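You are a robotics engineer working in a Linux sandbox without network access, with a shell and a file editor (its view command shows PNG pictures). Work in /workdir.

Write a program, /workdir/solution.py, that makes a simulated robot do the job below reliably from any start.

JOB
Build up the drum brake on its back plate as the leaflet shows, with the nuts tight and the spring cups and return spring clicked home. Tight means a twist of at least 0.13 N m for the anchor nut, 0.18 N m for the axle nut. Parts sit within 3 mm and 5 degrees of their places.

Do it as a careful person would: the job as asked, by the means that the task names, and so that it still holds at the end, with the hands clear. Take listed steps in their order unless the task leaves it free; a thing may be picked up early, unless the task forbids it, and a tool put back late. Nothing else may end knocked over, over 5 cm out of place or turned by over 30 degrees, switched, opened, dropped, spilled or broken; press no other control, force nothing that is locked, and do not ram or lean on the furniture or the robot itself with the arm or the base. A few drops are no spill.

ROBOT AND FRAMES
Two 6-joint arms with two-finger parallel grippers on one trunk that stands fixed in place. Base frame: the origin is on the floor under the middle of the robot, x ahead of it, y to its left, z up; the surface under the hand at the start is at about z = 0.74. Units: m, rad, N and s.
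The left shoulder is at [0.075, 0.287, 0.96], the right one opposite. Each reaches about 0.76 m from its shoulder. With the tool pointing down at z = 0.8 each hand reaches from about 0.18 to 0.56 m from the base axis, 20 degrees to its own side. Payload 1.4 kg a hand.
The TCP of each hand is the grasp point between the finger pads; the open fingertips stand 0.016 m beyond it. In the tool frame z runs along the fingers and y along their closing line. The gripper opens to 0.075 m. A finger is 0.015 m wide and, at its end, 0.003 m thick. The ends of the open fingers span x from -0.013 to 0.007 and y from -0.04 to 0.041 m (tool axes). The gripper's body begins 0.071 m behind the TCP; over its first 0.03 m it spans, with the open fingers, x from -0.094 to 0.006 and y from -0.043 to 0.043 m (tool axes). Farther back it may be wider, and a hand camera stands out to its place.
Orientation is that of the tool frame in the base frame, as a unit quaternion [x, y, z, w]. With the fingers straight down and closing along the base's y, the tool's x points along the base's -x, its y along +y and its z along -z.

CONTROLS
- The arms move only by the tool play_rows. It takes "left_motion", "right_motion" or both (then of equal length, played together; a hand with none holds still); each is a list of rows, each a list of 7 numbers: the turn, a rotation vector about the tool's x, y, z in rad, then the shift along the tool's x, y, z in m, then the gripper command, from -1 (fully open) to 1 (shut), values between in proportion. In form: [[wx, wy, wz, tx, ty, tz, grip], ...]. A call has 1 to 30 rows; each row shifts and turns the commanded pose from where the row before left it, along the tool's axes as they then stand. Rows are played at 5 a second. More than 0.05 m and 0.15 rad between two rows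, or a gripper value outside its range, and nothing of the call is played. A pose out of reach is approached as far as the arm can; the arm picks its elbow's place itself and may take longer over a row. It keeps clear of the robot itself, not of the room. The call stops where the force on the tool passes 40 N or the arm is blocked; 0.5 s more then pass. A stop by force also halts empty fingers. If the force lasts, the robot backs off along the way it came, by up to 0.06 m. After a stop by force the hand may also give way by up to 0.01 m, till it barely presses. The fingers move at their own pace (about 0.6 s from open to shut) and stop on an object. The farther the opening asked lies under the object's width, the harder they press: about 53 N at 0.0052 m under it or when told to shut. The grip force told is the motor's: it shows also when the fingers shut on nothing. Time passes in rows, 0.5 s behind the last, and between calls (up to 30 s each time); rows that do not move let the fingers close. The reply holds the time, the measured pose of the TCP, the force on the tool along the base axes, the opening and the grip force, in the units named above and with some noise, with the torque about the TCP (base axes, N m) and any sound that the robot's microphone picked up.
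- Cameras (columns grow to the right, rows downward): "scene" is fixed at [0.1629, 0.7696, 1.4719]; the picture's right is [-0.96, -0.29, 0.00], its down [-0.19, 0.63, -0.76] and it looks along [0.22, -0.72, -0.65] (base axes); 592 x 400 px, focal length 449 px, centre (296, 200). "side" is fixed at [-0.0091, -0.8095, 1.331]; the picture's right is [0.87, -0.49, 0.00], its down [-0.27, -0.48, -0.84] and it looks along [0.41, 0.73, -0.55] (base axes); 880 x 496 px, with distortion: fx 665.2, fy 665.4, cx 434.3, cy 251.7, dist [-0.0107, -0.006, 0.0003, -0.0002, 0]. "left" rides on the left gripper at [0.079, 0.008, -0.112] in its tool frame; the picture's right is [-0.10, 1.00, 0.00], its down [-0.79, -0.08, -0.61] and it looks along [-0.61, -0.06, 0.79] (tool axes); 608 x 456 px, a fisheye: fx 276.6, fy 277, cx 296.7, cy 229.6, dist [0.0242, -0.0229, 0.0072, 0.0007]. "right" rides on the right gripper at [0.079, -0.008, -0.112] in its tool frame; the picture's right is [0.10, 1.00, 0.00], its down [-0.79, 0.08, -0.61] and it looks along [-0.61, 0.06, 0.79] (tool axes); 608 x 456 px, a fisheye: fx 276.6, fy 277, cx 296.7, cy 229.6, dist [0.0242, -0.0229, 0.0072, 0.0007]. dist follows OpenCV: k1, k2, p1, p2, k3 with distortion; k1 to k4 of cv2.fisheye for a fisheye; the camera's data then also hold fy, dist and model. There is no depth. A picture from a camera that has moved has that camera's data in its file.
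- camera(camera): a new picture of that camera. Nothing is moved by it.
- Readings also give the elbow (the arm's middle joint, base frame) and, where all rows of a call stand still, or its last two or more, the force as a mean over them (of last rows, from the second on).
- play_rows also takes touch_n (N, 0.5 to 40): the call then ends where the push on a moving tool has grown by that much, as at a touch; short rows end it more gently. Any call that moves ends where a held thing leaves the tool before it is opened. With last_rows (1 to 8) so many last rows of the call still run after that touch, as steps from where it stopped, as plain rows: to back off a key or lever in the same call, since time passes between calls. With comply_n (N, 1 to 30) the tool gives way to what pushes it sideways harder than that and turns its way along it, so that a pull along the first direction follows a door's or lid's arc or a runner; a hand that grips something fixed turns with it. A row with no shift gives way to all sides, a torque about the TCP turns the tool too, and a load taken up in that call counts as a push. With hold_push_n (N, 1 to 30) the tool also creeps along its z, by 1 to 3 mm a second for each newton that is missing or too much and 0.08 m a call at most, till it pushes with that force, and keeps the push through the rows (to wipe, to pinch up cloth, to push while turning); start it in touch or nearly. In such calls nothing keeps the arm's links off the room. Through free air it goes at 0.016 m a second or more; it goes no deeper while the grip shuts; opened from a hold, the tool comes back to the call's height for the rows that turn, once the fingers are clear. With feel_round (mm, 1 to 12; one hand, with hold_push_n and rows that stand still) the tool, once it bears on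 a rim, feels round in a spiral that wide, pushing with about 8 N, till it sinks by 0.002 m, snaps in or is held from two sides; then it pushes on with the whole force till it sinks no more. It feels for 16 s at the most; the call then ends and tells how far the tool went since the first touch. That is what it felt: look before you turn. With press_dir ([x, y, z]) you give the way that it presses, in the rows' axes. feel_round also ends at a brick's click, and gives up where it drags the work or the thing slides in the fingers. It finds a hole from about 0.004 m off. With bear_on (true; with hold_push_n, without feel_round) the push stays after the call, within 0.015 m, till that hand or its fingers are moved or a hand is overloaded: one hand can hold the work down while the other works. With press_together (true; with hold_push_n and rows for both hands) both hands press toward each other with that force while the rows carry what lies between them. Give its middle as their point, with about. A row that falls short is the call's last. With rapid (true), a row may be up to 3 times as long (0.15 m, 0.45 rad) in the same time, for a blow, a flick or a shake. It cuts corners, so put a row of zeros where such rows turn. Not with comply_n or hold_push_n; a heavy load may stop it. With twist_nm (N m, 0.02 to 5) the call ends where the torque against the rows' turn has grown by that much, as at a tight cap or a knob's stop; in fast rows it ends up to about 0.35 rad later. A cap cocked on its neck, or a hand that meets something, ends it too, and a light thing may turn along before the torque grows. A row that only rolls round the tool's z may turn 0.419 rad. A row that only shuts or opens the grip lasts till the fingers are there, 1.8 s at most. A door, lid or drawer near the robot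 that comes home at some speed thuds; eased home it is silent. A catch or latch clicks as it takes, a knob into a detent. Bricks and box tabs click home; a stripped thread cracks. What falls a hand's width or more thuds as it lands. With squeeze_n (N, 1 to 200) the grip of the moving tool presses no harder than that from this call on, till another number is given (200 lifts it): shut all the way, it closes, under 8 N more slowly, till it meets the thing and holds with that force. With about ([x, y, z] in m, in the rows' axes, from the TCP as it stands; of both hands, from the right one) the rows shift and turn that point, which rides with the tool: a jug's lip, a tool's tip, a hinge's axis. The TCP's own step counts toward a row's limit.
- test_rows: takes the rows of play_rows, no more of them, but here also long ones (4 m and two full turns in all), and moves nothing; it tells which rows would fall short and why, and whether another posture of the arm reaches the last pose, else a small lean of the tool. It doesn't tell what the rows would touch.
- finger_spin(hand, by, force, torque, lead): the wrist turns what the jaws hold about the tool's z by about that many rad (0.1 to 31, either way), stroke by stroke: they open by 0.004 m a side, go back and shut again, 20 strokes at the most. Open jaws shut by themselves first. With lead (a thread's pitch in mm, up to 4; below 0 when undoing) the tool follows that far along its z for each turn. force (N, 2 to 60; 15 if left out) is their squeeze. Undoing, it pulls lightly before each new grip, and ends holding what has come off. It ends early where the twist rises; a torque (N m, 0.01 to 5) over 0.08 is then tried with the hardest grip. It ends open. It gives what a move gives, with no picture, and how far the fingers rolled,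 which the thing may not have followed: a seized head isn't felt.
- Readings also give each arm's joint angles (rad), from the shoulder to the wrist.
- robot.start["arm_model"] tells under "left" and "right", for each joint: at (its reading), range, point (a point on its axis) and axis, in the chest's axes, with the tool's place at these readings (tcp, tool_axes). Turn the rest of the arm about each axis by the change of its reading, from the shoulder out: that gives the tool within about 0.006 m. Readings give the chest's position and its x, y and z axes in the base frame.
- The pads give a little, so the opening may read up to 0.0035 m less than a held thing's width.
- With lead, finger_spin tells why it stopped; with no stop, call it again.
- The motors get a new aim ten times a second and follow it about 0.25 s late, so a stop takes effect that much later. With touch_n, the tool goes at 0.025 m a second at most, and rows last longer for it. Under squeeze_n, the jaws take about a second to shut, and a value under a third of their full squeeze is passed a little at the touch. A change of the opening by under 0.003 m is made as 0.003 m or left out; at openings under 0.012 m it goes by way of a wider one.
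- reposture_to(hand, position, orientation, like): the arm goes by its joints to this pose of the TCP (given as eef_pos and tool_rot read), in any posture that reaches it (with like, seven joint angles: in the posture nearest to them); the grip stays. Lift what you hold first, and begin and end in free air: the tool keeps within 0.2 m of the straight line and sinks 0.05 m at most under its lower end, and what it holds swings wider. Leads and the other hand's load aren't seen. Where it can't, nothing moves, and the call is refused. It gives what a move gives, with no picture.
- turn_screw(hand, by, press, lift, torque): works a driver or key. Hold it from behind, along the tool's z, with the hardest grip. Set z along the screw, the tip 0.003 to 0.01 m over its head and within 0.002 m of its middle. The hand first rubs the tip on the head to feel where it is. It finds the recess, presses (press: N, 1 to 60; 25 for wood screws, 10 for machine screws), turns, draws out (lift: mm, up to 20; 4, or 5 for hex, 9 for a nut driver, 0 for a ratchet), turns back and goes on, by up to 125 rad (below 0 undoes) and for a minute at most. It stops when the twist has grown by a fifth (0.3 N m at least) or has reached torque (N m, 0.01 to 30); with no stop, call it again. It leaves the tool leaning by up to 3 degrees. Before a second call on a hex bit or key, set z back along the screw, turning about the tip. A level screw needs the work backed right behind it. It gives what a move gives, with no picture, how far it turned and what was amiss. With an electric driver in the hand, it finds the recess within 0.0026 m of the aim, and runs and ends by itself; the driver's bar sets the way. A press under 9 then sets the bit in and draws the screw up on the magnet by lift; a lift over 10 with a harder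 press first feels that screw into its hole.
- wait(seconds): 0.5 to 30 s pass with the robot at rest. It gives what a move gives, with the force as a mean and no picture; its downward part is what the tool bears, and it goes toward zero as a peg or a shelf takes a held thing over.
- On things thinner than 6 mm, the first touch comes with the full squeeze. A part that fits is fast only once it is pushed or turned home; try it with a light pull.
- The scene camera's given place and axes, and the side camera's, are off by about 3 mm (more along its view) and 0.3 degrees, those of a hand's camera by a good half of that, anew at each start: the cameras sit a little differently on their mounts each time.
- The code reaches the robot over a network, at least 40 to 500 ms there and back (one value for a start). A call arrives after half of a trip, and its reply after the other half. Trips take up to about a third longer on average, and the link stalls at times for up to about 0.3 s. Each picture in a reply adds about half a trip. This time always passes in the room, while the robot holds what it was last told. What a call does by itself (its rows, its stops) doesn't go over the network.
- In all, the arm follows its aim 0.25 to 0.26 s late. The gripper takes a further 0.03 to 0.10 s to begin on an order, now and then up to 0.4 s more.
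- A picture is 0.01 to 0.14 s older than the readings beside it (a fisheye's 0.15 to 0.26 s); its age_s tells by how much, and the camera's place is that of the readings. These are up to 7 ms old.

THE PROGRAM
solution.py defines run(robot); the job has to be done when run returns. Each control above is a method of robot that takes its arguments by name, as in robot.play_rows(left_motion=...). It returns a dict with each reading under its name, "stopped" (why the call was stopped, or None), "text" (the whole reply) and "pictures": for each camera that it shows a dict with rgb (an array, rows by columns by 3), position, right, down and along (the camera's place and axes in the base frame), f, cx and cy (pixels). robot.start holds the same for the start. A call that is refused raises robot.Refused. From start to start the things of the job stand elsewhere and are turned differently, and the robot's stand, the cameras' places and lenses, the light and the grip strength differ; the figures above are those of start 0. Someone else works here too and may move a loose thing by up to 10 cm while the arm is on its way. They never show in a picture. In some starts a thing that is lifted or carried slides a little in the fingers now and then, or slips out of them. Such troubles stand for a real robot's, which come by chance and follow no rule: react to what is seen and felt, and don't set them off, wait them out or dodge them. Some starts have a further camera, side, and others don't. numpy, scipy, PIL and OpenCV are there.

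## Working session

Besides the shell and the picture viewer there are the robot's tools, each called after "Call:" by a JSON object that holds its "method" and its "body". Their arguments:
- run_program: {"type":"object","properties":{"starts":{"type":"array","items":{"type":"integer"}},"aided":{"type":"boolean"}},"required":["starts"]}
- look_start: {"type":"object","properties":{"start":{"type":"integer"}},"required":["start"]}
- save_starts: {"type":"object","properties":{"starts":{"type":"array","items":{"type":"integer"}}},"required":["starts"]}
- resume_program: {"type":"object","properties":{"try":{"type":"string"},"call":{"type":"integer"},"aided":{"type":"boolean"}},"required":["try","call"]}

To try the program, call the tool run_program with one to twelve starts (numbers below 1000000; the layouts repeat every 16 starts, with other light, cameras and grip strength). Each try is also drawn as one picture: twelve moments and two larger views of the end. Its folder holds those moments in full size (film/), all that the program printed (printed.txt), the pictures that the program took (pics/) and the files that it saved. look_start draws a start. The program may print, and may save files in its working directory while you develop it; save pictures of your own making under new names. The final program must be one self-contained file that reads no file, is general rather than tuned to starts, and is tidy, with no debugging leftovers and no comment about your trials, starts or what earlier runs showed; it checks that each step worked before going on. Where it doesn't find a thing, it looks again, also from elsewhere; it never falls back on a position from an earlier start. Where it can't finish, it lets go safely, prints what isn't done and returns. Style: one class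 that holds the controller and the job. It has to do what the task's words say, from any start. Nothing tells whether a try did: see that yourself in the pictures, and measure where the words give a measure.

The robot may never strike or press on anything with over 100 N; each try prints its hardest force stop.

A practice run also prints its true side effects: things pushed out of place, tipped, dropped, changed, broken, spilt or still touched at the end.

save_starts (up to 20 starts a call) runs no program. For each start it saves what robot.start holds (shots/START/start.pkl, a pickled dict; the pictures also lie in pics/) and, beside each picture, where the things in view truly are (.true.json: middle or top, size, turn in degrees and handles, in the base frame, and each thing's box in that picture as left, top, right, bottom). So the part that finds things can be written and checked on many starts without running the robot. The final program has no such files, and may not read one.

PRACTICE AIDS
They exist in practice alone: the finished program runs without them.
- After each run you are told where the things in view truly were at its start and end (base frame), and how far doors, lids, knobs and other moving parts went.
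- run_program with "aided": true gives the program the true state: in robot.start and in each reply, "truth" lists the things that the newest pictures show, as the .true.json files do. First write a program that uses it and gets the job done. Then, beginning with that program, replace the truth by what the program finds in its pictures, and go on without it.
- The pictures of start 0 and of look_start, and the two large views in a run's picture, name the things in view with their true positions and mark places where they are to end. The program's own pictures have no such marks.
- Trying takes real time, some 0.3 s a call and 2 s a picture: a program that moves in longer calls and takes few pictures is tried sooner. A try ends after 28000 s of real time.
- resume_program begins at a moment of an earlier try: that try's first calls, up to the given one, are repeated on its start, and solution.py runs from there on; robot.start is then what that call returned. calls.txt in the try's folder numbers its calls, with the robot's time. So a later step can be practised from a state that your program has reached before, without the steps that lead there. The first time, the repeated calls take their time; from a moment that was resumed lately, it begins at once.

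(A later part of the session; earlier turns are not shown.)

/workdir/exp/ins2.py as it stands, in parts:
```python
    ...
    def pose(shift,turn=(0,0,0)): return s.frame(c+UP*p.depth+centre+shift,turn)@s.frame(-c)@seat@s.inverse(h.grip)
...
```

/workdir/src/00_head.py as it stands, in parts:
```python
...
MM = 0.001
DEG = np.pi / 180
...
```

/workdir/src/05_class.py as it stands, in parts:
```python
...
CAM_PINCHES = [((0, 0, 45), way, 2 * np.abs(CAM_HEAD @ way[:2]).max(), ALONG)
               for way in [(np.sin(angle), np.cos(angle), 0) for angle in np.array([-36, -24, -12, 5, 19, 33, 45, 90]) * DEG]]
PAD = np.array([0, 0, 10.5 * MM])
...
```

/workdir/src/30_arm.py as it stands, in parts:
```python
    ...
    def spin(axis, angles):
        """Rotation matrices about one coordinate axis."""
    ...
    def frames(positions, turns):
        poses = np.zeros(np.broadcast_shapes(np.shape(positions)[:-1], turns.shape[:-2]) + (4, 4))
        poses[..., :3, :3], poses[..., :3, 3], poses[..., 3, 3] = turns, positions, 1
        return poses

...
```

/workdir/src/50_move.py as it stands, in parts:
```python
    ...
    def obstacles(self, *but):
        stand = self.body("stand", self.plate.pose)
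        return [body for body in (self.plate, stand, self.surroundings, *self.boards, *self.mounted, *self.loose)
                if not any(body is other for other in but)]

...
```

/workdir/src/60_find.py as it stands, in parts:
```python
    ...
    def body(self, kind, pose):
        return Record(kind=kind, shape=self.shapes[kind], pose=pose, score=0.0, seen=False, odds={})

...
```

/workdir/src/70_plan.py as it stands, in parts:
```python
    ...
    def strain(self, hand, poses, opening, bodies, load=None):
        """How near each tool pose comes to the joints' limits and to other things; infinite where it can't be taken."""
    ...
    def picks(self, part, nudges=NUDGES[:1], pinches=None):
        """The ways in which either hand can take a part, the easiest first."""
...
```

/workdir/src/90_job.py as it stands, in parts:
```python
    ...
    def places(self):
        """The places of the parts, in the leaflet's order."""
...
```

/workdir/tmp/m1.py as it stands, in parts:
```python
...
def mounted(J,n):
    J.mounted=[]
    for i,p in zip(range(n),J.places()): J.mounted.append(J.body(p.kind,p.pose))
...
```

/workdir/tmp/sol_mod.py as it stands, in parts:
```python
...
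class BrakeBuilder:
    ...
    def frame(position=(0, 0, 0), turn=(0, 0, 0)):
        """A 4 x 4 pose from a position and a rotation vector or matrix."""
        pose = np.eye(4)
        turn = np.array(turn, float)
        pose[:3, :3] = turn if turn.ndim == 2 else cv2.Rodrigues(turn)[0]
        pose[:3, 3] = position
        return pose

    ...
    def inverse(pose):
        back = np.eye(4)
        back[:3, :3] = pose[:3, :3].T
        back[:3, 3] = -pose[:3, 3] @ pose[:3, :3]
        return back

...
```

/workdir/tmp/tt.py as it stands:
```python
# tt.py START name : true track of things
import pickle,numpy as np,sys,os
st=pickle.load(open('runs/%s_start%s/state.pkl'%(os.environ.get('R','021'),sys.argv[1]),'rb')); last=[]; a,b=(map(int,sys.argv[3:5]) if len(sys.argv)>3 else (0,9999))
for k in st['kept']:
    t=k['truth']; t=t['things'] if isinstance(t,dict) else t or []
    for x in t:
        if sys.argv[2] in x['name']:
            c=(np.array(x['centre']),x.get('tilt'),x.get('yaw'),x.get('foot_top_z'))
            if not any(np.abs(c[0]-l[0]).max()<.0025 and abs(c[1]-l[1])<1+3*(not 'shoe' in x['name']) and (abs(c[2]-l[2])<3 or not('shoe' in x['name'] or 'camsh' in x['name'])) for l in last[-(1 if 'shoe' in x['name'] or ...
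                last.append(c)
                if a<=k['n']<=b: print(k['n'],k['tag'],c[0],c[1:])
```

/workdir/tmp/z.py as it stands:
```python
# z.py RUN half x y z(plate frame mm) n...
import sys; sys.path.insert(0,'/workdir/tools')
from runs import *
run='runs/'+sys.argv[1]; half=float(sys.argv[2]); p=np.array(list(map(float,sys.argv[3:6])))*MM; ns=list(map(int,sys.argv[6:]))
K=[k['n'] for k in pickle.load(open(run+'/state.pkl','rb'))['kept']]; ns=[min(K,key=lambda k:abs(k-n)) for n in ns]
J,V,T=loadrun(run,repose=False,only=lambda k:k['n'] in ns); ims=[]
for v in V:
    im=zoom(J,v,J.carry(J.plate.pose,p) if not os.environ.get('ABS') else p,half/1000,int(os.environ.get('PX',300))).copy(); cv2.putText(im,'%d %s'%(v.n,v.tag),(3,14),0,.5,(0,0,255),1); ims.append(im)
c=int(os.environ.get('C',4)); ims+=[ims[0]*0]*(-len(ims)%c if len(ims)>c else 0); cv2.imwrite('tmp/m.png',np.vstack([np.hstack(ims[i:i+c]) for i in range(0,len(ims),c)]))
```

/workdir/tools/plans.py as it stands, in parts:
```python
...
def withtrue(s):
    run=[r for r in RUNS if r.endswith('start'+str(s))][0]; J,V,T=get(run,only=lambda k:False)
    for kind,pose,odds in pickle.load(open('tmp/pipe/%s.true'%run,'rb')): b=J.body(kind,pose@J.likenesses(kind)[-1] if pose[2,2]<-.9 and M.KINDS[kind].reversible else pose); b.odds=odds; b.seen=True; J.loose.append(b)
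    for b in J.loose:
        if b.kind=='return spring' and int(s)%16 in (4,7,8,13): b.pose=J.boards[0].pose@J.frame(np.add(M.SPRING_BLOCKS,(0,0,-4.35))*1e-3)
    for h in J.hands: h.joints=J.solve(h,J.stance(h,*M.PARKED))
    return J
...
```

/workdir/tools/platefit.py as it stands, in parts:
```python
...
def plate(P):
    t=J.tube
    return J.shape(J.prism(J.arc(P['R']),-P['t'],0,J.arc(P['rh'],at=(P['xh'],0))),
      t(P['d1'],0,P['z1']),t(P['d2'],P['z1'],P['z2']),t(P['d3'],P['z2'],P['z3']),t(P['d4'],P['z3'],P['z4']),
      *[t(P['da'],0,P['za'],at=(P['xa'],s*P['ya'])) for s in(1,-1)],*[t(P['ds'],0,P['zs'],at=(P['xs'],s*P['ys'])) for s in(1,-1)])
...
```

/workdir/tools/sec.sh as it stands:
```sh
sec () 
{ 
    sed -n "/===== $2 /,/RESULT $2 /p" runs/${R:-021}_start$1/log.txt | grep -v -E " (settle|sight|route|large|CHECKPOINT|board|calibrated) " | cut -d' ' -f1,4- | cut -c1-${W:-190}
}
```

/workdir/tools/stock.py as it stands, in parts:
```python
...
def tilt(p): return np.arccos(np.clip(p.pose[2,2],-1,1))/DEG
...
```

```bash
cd /workdir; export OMP_NUM_THREADS=1 OPENBLAS_NUM_THREADS=1; sed -i 's/np.array(\[-36, -24, -12, 5, 19, 33, 45, 90\])/np.array([-30, -24, -14, 5, 31, 90])/' src/05_class.py; cat > tmp/q3.py <<'E'
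import sys; sys.path.insert(0,'/workdir/tools')
from plans import *
for s in map(int,sys.argv[1:]):
    J=withtrue(s); J.loose=[b for b in J.loose if b.kind=='hub']; J.spent=[]
    for i,p in enumerate(J.places()):
        J.mounted.append(J.body(p.kind,p.pose))
        if i in (5,7,15):
            cam=[b for b in J.mounted if b.kind=='camshaft'][0]; p0=cam.pose; out=[]
            for a in (-35,-20,-8,-4,4,8,20,35):
                askew=a*DEG; cam.pose=p0@J.frame(turn=M.UP*askew); axis,others,options=J.frame(cam.pose[:3,3]),J.obstacles(cam),[]
                turns=axis@J.frames(np.zeros(3),J.spin(2,-askew*np.linspace(0,1,9)))@J.inverse(axis)
                for pick in [k for k in J.picks(cam,M.NUDGES,M.CAM_PINCHES) if not k.back][:40]:
                    st=J.strain(pick.hand,turns@pick.pose,pick.opening,others); options.append((pick.strain+np.minimum(st,6).mean(),pick,np.isfinite(np.cumsum(st)).sum()))
                if options: c,k,n=min(options,key=lambda o:o[0]); out.append('%s%2.0f t%2.0f s%.1f n%d'%(k.hand.name[0],k.width/MM,J.tilt(k.pose)/DEG,k.strain,n))
                else: out.append('      NONE     ')
            cam.pose=p0; print('L%d'%(s%16),J.plate.pose[:2,3].round(2),i,' | '.join(out),flush=True)
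E
time (python tmp/q3.py 36 46 39 > tmp/a.txt & python tmp/q3.py 26 45 41 > tmp/b.txt; wait); cat tmp/a.txt tmp/b.txt
```

```text
L4 [ 0.61 -0.08] 5 r40 t50 s1.8 n2 | r40 t60 s0.5 n2 | r34 t51 s1.9 n8 | r34 t55 s1.1 n9 | r34 t60 s0.4 n9 | r34 t60 s1.1 n9 | r19 t45 s3.3 n3 |       NONE     
L4 [ 0.61 -0.08] 7 r40 t50 s2.2 n2 | r40 t60 s0.9 n2 | r34 t52 s3.0 n8 | r34 t55 s2.4 n9 | r34 t60 s1.4 n9 |       NONE      |       NONE      |       NONE     
L4 [ 0.61 -0.08] 15 r40 t50 s2.2 n2 | r40 t60 s0.9 n2 | r34 t52 s3.0 n8 | r34 t55 s2.4 n9 | r34 t60 s1.4 n9 |       NONE      |       NONE      |       NONE     
L10 [ 0.56 -0.07] 5 r34 t40 s1.9 n9 | r34 t40 s1.1 n9 | r34 t40 s0.2 n9 | r34 t40 s0.1 n9 | r34 t45 s0.2 n9 | r34 t48 s0.2 n9 | r34 t60 s0.4 n9 | l40 t60 s0.6 n2
L10 [ 0.56 -0.07] 7 r40 t48 s1.4 n6 | r40 t58 s0.7 n7 | r34 t40 s1.6 n9 | r34 t40 s1.0 n9 | r34 t45 s0.8 n9 | r34 t45 s0.5 n9 | r34 t60 s0.5 n9 | l40 t60 s1.3 n2
L10 [ 0.56 -0.07] 15 r40 t48 s1.4 n6 | r40 t58 s0.7 n7 | r34 t40 s1.6 n9 | r34 t40 s1.0 n9 | r34 t45 s0.8 n9 | r34 t45 s0.5 n9 | r34 t60 s0.5 n9 | l40 t60 s1.3 n2
L13 [ 0.56 -0.03] 5 r40 t49 s1.2 n5 | r34 t45 s1.8 n9 | r34 t45 s0.3 n9 | r34 t48 s0.3 n9 | r34 t50 s0.3 n9 | r34 t52 s0.3 n9 | l45 t60 s1.2 n6 | l40 t60 s0.6 n3
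L13 [ 0.56 -0.03] 7 r45 t60 s0.4 n3 | r40 t60 s0.8 n6 | l46 t60 s0.7 n9 | l46 t60 s0.5 n9 | l46 t60 s0.6 n9 | r34 t51 s0.8 n9 | l45 t60 s1.6 n6 | l40 t60 s1.3 n3
L13 [ 0.56 -0.03] 15 r40 t48 s1.4 n4 | r40 t60 s0.8 n6 | l46 t60 s1.0 n9 | l46 t60 s0.6 n9 | r34 t50 s0.9 n9 | r34 t51 s0.8 n9 | l45 t60 s1.6 n6 | l40 t60 s1.3 n3
L9 [0.51 0.03] 5 r40 t45 s0.4 n8 | l46 t40 s0.2 n9 | l46 t35 s0.1 n9 | l46 t35 s0.1 n9 | l46 t30 s0.1 n9 | l46 t30 s0.1 n9 | l46 t30 s0.1 n9 | l45 t35 s0.1 n9
L9 [0.51 0.03] 7 r40 t45 s1.2 n8 | l46 t40 s0.2 n9 | l46 t35 s0.1 n9 | l46 t35 s0.1 n9 | l46 t30 s0.1 n9 | l46 t35 s0.1 n9 | l45 t35 s0.1 n9 | l40 t48 s0.6 n8
L9 [0.51 0.03] 15 r40 t45 s1.2 n8 | r40 t50 s0.3 n9 | l46 t35 s0.5 n9 | l46 t35 s0.4 n9 | l46 t30 s0.2 n9 | l46 t30 s0.2 n9 | r34 t48 s0.3 n9 | l40 t48 s0.6 n8Traceback (most recent call last):
  File "/workdir/tmp/q3.py", line 4, in <module>
    J=withtrue(s); J.loose=[b for b in J.loose if b.kind=='hub']; J.spent=[]
  File "/workdir/tools/plans.py", line 6, in withtrue
    for kind,pose,odds in pickle.load(open('tmp/pipe/%s.true'%run,'rb')): b=J.body(kind,pose@J.likenesses(kind)[-1] if pose[2,2]<-.9 and M.KINDS[kind].reversible else pose); b.odds=odds; b.seen=True; J.loose.append(b)
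                                      ~~~~^^^^^^^^^^^^^^^^^^^^^^^^^^^^^
FileNotFoundError: [Errno 2] No such file or directory: 'tmp/pipe/017_start46.true'

real	1m44.496s
user	1m55.704s
sys	0m0.226s
```

```bash
cd /workdir; . tools/sec.sh; W=140 sec 84 6 | grep -v -E "located|held roller|stock|spring \[" | head -120
```

```text
473 ===== 6 roller
477 inspected roller [0.5599 -0.2755 0.7597] 1.71e-06 0.679 roller/0:0.68 cup/180:0.24 cup/180:0.23
477 plan roller ('right', 1.78, 48) False
480 resight roller 0.201 [-0.2776 -0.9834 -0.3471]
486 shut right 20.7 19.7 54.4
494 offset [1.40 1.19 25.54]
499 offset [-2.01 2.52 0.16]
504 touched [-8.58 3.29 0.94] [0.5279 -0.8493 0]
505 swept [-1.48 -4.17 -3.71]
506 lowered [-1.91 -4.22 9.53] 8
511 wiggled [-1.65 -3.63 10.41] 4.53 [1.59 2.68 2.11] [-0.73 -1.22 -1.05] [-0.845 0.994 -0.5068] [-0.02 -2.45 -0.56]
511 PUT True
515 check roller [0.0054 0.0275 -0.0465 -0.079 -0.02] [-1.57 -0.42 -0.77] [-0.0008 -0.0015 -0]
519 check roller [0.0101 0.0299 -0.0645 -0.0912 -0.0497] [-1.90 0.02 -0.84] [0.0068 -0.007 -0.0001]
519 NOT SEATED
528 inspected roller [0.6754 0.1323 0.7592] 0 0.47 roller/0:0.47 cup/154:0.17 cup/167:0.14
528 plan roller ('left', 0.9, 58) True
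532 resight roller 0.199 [3.83 2.59 0.13]
538 shut left 20.7 19.7 55.4
552 inspected roller [0.4446 -0.0933 0.7482] 1.71e-06 0.724 roller/0:0.72 roller/90:0.28 roller/90:0.20
552 plan roller ('right', 1.01, 48) False
556 resight roller 0.374 [0.61 -3.46 -0.16]
560 shut right 20.7 19.7 55.2
568 offset [-5.07 0.45 1.42]
573 offset [-0.30 -0.77 6.41]
575 touched [-4.09 5.45 -0.42] [0.5267 -0.8501 0]
576 swept [0.96 -4.08 0.28]
577 lowered [4.08 -2.90 14.01] 8
582 touched [-5.71 4.44 -1.19] [0.5267 -0.8501 0]
583 swept [0.7911 0.9424 0.4183]
584 lowered [2.25 0.71 12.52] 8
591 pecked [2.80 0.02 0.35]
592 lowered [7.69 1.18 12.33] 8
599 touched [-3.87 4.54 -9.09] [0.5267 -0.8501 0]
600 swept [1.04 3.67 -11.87]
601 lowered [5.26 6.10 1.45] 8
606 wiggled [6.80 6.08 0.06] 7.36 [1.27 0.72 -0.24] [-1.26 -1.24 -0.30] [-2.57 2.90 -0.47] [2.56 -2.37 1.02]
613 touched [0.14 2.64 0.19] [0.5267 -0.8501 0]
614 swept [1.38 2.38 -3.64]
615 lowered [-1.61 1.03 8.53] 8
620 wiggled [-2.50 1.55 8.94] 4.54 [0.82 2.14 0.13] [-0.63 -1.89 0.75] [-0.47 2.12 -0.57] [0.27 -2.36 -0.31]
620 PUT True
624 check roller [0.0048 0.0057 -0.0524 -0.0455 -0.0693] [1.01 -0.57 -1.06] [0.0043 0.0054 -0]
628 check roller [0.0316 0.0355 -0.0661 -0.0752 -0.0608] [-0.09 -1.04 -0.72] [0.0055 0.0019 -0.0001]
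628 NOT SEATED
636 inspected roller [0.6464 -0.0441 0.7979] 0 0.393 roller/0:0.39 cup/180:0.19 cup/180:0.18
636 plan roller ('left', 2.09, 58) False
643 resight roller 0.189 [-3.59 0.85 -2.98]
649 shut left 20.7 19.7 55.3
655 offset [-3.92 -1.28 24.14]
658 offset [-0.93 1.78 5.59]
660 touched [4.74 2.30 -3.36] [-0.697 -0.717 0]
661 swept [-3.58 9.46 -11.53]
662 lowered [-3.87 10.63 1.22] 2
666 touched [-1.37 -2.83 1.27] [0.697 0.717 -0]
667 swept [-2.61 12.23 -11.04]
668 lowered [-4.72 13.43 1.63] 2
675 pecked [1.97 -1.84 7.05]
676 lowered [0.41 -5.30 9.00] 2
683 touched [-5.72 0.70 -7.81] [0.697 0.717 -0]
684 swept [-1.14 0.56 -12.54]
685 lowered [4.56 -2.67 6.92] 2
690 wiggled [-0.19 2.00 10.40] 34.8 [6.46 -7.74 10.84] [1.62 -3.78 -0.21] [6.49 19.60 -3.15] [-14.57 -8.08 -7.48]
697 touched [-11.34 9.29 -9.07] [-0.697 -0.717 0]
698 swept [-25.47 -5.00 -29.71]
699 lowered [-38.18 -1.68 -16.65] 2
704 touched [-2.56 -6.79 0.77] [0.697 0.717 -0]
705 swept [2.78 -1.54 -8.70]
706 lowered [4.14 -2.46 4.85] 2
711 wiggled [2.95 -3.35 7.27] 6.99 [0.90 0.05 -1.19] [-1.52 -0.16 -3.05] [2.01 3.11 4.97] [-1.38 -3.00 -0.73]
711 PUT True
715 check roller [0.2987 0.2015 0.2312 0.0339 -0.1198] [-1.63 -5.18 1.90] [0.0021 0.0255 0.0004]
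715   TRUE cam roller [-4.53 -3.00 0.73] 178 -144
715   TRUE brake camshaft [-1.53 -24.00 -17.27] 0 101
716 stopped stopped in row 23 (left hand): the arm was blocked; the commanded pose is now the measured one
720 cam 0.275 189 12.8 [-0.95 -0.88 1.49]
720   TRUE brake camshaft [-0.9769 0.4898 -0.6474] 0 101
720 turn cam right 1.24 30.7 52.5 4
721 REACH rm can: row 1 (row 1: joint 3, 4 at its end (1 is at the shoulder); short by 0.028 m and 0.017 rad)
732 shut right 30.7 23.8 13.8
735 REACH rm can: row 1 (row 1: joint 3, 4 at its end (1 is at the shoulder); short by 0.026 m and 0.017 rad)
739 cam 0.293 210 34.7 [1.29 -0.51 0.40]
739   TRUE brake camshaft [0.0231 0.4898 -0.6474] 2 122
740 REACH rm can: row 1 (row 1: joint 3, 4 at its end (1 is at the shoulder); short by 0.023 m and 0.035 rad)
744 cam 0.28 197 32.3 [1.42 -0.68 0.13]
744   TRUE brake camshaft [0.0231 0.4898 -0.6474] 2 122
745 REACH rm can: row 1 (row 1: joint 3, 4 at its end (1 is at the shoulder); short by 0.023 m and 0.035 rad)
749 cam 0.274 194 32.6 [1.92 0.15 -0.17]
749   TRUE brake camshaft [0.0231 0.4898 -0.6474] 2 122
750 REACH rm can: row 1 (row 1: joint 3, 4 at its end (1 is at the shoulder); short by 0.024 m and 0.035 rad)
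754 cam 0.288 197 31.3 [2.53 0.14 -0.47]
754   TRUE brake camshaft [0.0231 0.4898 -0.6474] 2 122
755 REACH rm can: row 1 (row 1: joint 3, 4 at its end (1 is at the shoulder); short by 0.029 m and 0.0 rad)
759 cam 0.243 194 33.4 [0.6122 -0.6683 0.2998]
759   TRUE brake camshaft [0.0231 0.4898 -0.6474] 2 122
759 SQUARE False
759 RESULT 6 roller True 903
```

```bash
cd /workdir; export OMP_NUM_THREADS=1 OPENBLAS_NUM_THREADS=1; python tmp/tt.py 84 "cam roller" 480 720; PX=320 C=4 python tmp/z.py 021_start84 45 82 15 30 494 499 515 519 568 573 579 586 594 608 624 658
```

```text
488 mount roller [ 0.559 -0.274  0.792] (1, 69.0, [0.785, 0.799])
494 mount roller [ 0.689 -0.049  0.854] (1, 24.0, [0.847, 0.861])
499 mount roller [0.675 0.132 0.759] (0, -53.0, [0.752, 0.766])
499 mount roller [ 0.685 -0.048  0.829] (1, 24.0, [0.822, 0.836])
515 check roller [ 0.644 -0.044  0.797] (180, -130.0, [0.79, 0.804])
542 set down roller [ 0.458 -0.073  0.771] (88, 120.0, [0.759, 0.783])
550 inspect roller [ 0.445 -0.093  0.747] (180, 113.0, [0.74, 0.754])
562 mount roller [ 0.443 -0.094  0.783] (179, 113.0, [0.776, 0.791])
562 mount roller [ 0.644 -0.044  0.797] (180, -130.0, [0.79, 0.804])
568 mount roller [ 0.684 -0.049  0.832] (178, 39.0, [0.825, 0.839])
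573 mount roller [ 0.689 -0.051  0.835] (179, 39.0, [0.828, 0.842])
579 mount roller [ 0.691 -0.055  0.83 ] (179, 39.0, [0.823, 0.837])
579 mount roller [ 0.644 -0.044  0.797] (180, -130.0, [0.79, 0.804])
586 mount roller [ 0.693 -0.053  0.84 ] (179, 38.0, [0.833, 0.847])
594 mount roller [ 0.694 -0.051  0.829] (179, 39.0, [0.822, 0.836])
608 mount roller [ 0.691 -0.046  0.829] (179, 39.0, [0.822, 0.836])
608 mount roller [ 0.644 -0.044  0.797] (180, -130.0, [0.79, 0.804])
624 check roller [ 0.717 -0.051  0.797] (0, 146.0, [0.79, 0.804])
651 mount roller [ 0.638 -0.04   0.815] (177, -130.0, [0.807, 0.823])
655 mount roller [ 0.686 -0.054  0.853] (179, -144.0, [0.846, 0.861])
658 mount roller [ 0.692 -0.051  0.834] (174, -144.0, [0.826, 0.842])
664 mount roller [ 0.717 -0.051  0.797] (0, 146.0, [0.79, 0.804])
664 mount roller [ 0.694 -0.044  0.84 ] (174, -144.0, [0.832, 0.849])
670 mount roller [ 0.68  -0.038  0.836] (177, -145.0, [0.828, 0.843])
678 mount roller [ 0.68  -0.053  0.838] (179, -144.0, [0.831, 0.846])
692 mount roller [ 0.717 -0.051  0.797] (0, 146.0, [0.79, 0.804])
692 mount roller [ 0.676 -0.051  0.831] (177, -144.0, [0.823, 0.838])
701 mount roller [ 0.65  -0.053  0.815] (177, -144.0, [0.807, 0.822])
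715 check roller [ 0.684 -0.054  0.818] (178, -144.0, [0.811, 0.826])
718 square cam [ 0.717 -0.051  0.797] (0, 146.0, [0.79, 0.804])
```

View /workdir/tmp/m.png

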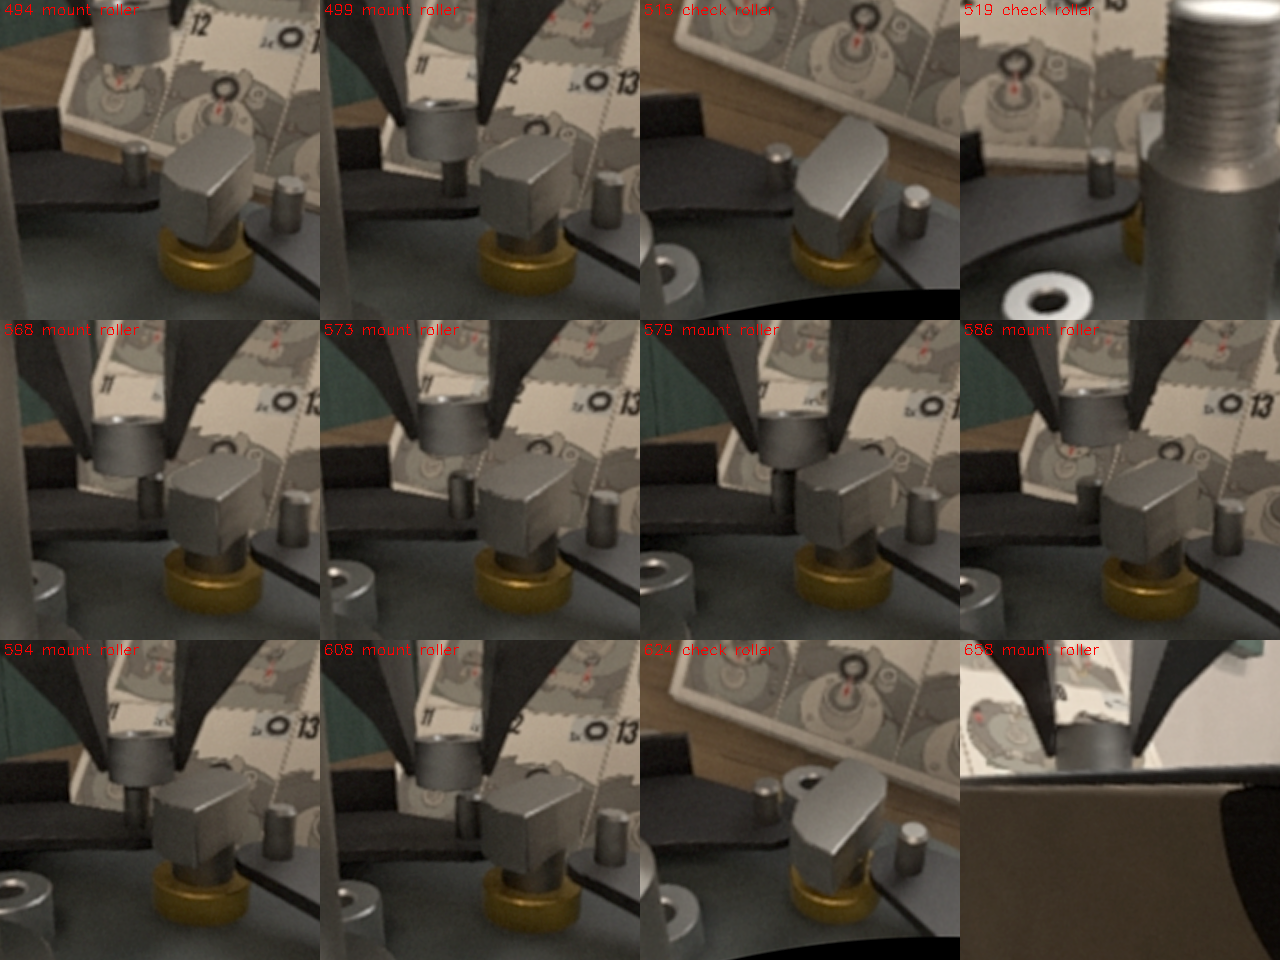

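```bash
cd /workdir; . tools/sec.sh; for s in 82 83 87 88 89 91 92 93 94 95; do for i in 6 7; do echo "-- $s L$((s%16)) #$i"; W=120 sec $s $i | grep -E "plan|touched|pecked|lowered|wiggled|PUT|NOT|LOST|stopped" | awk '{ if($2=="plan") printf "%s%s%s%s ",$4,$5,$6,$7; else if($2=="touched") printf "T "; else if($2=="pecked") printf "P "; else if($2=="lowered") printf "z%s/%s ",$5,$6; else if($2=="wiggled") printf "w%s ",$6; else printf "%s ",$2 $3} END{print ""}' | tr -d "']" | cut -c1-420; done; done
```

```text
-- 82 L2 #6
(left,0.44,40)False stoppedstopped LOSTroller PUTFalse NOTSEATED (left,0.43,30)False T z12.62/0.5 T z12.79/0.5 P z-0.60/0.5 w3.5 z-0.71/0 PUTTrue 
-- 82 L2 #7
(right,0.57,30)False stoppedstopped LOSTroller PUTFalse NOTSEATED (right,0.35,-5)False T z-0.67/4 w5.46 PUTTrue 
-- 83 L3 #6
(right,0.52,25)False T z-1.49/0.5 w6.45 z-1.57/0 PUTTrue 
-- 83 L3 #7
(right,0.59,35)False T z1.15/2 w4.52 PUTTrue 
-- 87 L7 #6
(left,0.7,52)False T z-0.03/0.5 w4.97 z0.08/0 PUTTrue 
-- 87 L7 #7
(right,0.54,20)False T z1.31/2 w5.46 PUTTrue 
-- 88 L8 #6
(left,1.28,48)False T z0.06/0.5 w3.61 z-0.37/0 PUTTrue 
-- 88 L8 #7
(right,0.85,-20)False T z6.14/6 w11.3 T z1.22/6 P z8.20/6 w15 T z-0.65/6 w5.16 PUTTrue 
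-- 89 L9 #6
(left,0.35,35)False T z0.36/0.5 w4.93 z-0.11/0 PUTTrue 
-- 89 L9 #7
(right,0.46,30)True (right,0.74,52)True stoppedstopped (left,0.63,40)False T z6.21/8 w8.31 PUTTrue 
-- 91 L11 #6
(left,0.55,30)False T z13.47/8 T z11.72/8 P z-1.68/8 w3.33 PUTTrue 
-- 91 L11 #7
(left,0.59,35)False T z4.45/8 w4.15 PUTTrue 
-- 92 L12 #6
(right,0.55,30)False T z-2.09/2 w4.93 PUTTrue 
-- 92 L12 #7
(left,1.36,45)True (right,0.28,0)False T z-0.32/2 w5 PUTTrue 
-- 93 L13 #6
(right,0.72,52)False P z14.74/8 P z14.99/8 P z11.24/8 w17.8 P z11.61/8 P z15.32/8 P z15.09/8 P z15.19/8 P z15.04/8 PUTFalse (left,1.14,58)False (left,2.13,58)False T z-0.67/0.5 w5.85 z-0.94/0 PUTTrue 
-- 93 L13 #7
NoneFalse 
-- 94 L14 #6
(left,0.88,58)False T z-0.09/0.5 w2.74 z-0.78/0 PUTTrue 
-- 94 L14 #7
(left,0.55,30)True (right,0.68,52)False T z-0.40/8 w5.18 PUTTrue 
-- 95 L15 #6
(left,0.46,20)False T z11.16/0.5 T z-0.17/0.5 w5.49 z4.42/0 PUTTrue 
-- 95 L15 #7
(left,0.56,30)False T z2.25/2 w6.47 PUTTrue stoppedstopped 
```

```bash
cd /workdir && wc -l src/* && ls runs | tail -20
```

```text
    16 src/00_head.py
   148 src/05_class.py
   170 src/10_geom.py
    60 src/15_shapes.py
   156 src/20_vision.py
   136 src/25_stain.py
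   218 src/30_arm.py
   124 src/40_calib.py
   206 src/50_move.py
   323 src/60_find.py
   184 src/65_stock.py
   237 src/70_plan.py
   316 src/80_handle.py
   140 src/85_fasten.py
    50 src/87_cam.py
   168 src/90_job.py
     4 src/99_run.py
  2656 total
020_start68
020_start69
020_start70
020_start71
020_start72
020_start73
020_start77
020_start78
021_start82
021_start83
021_start84
021_start87
021_start88
021_start89
021_start90
021_start91
021_start92
021_start93
021_start94
021_start95
```

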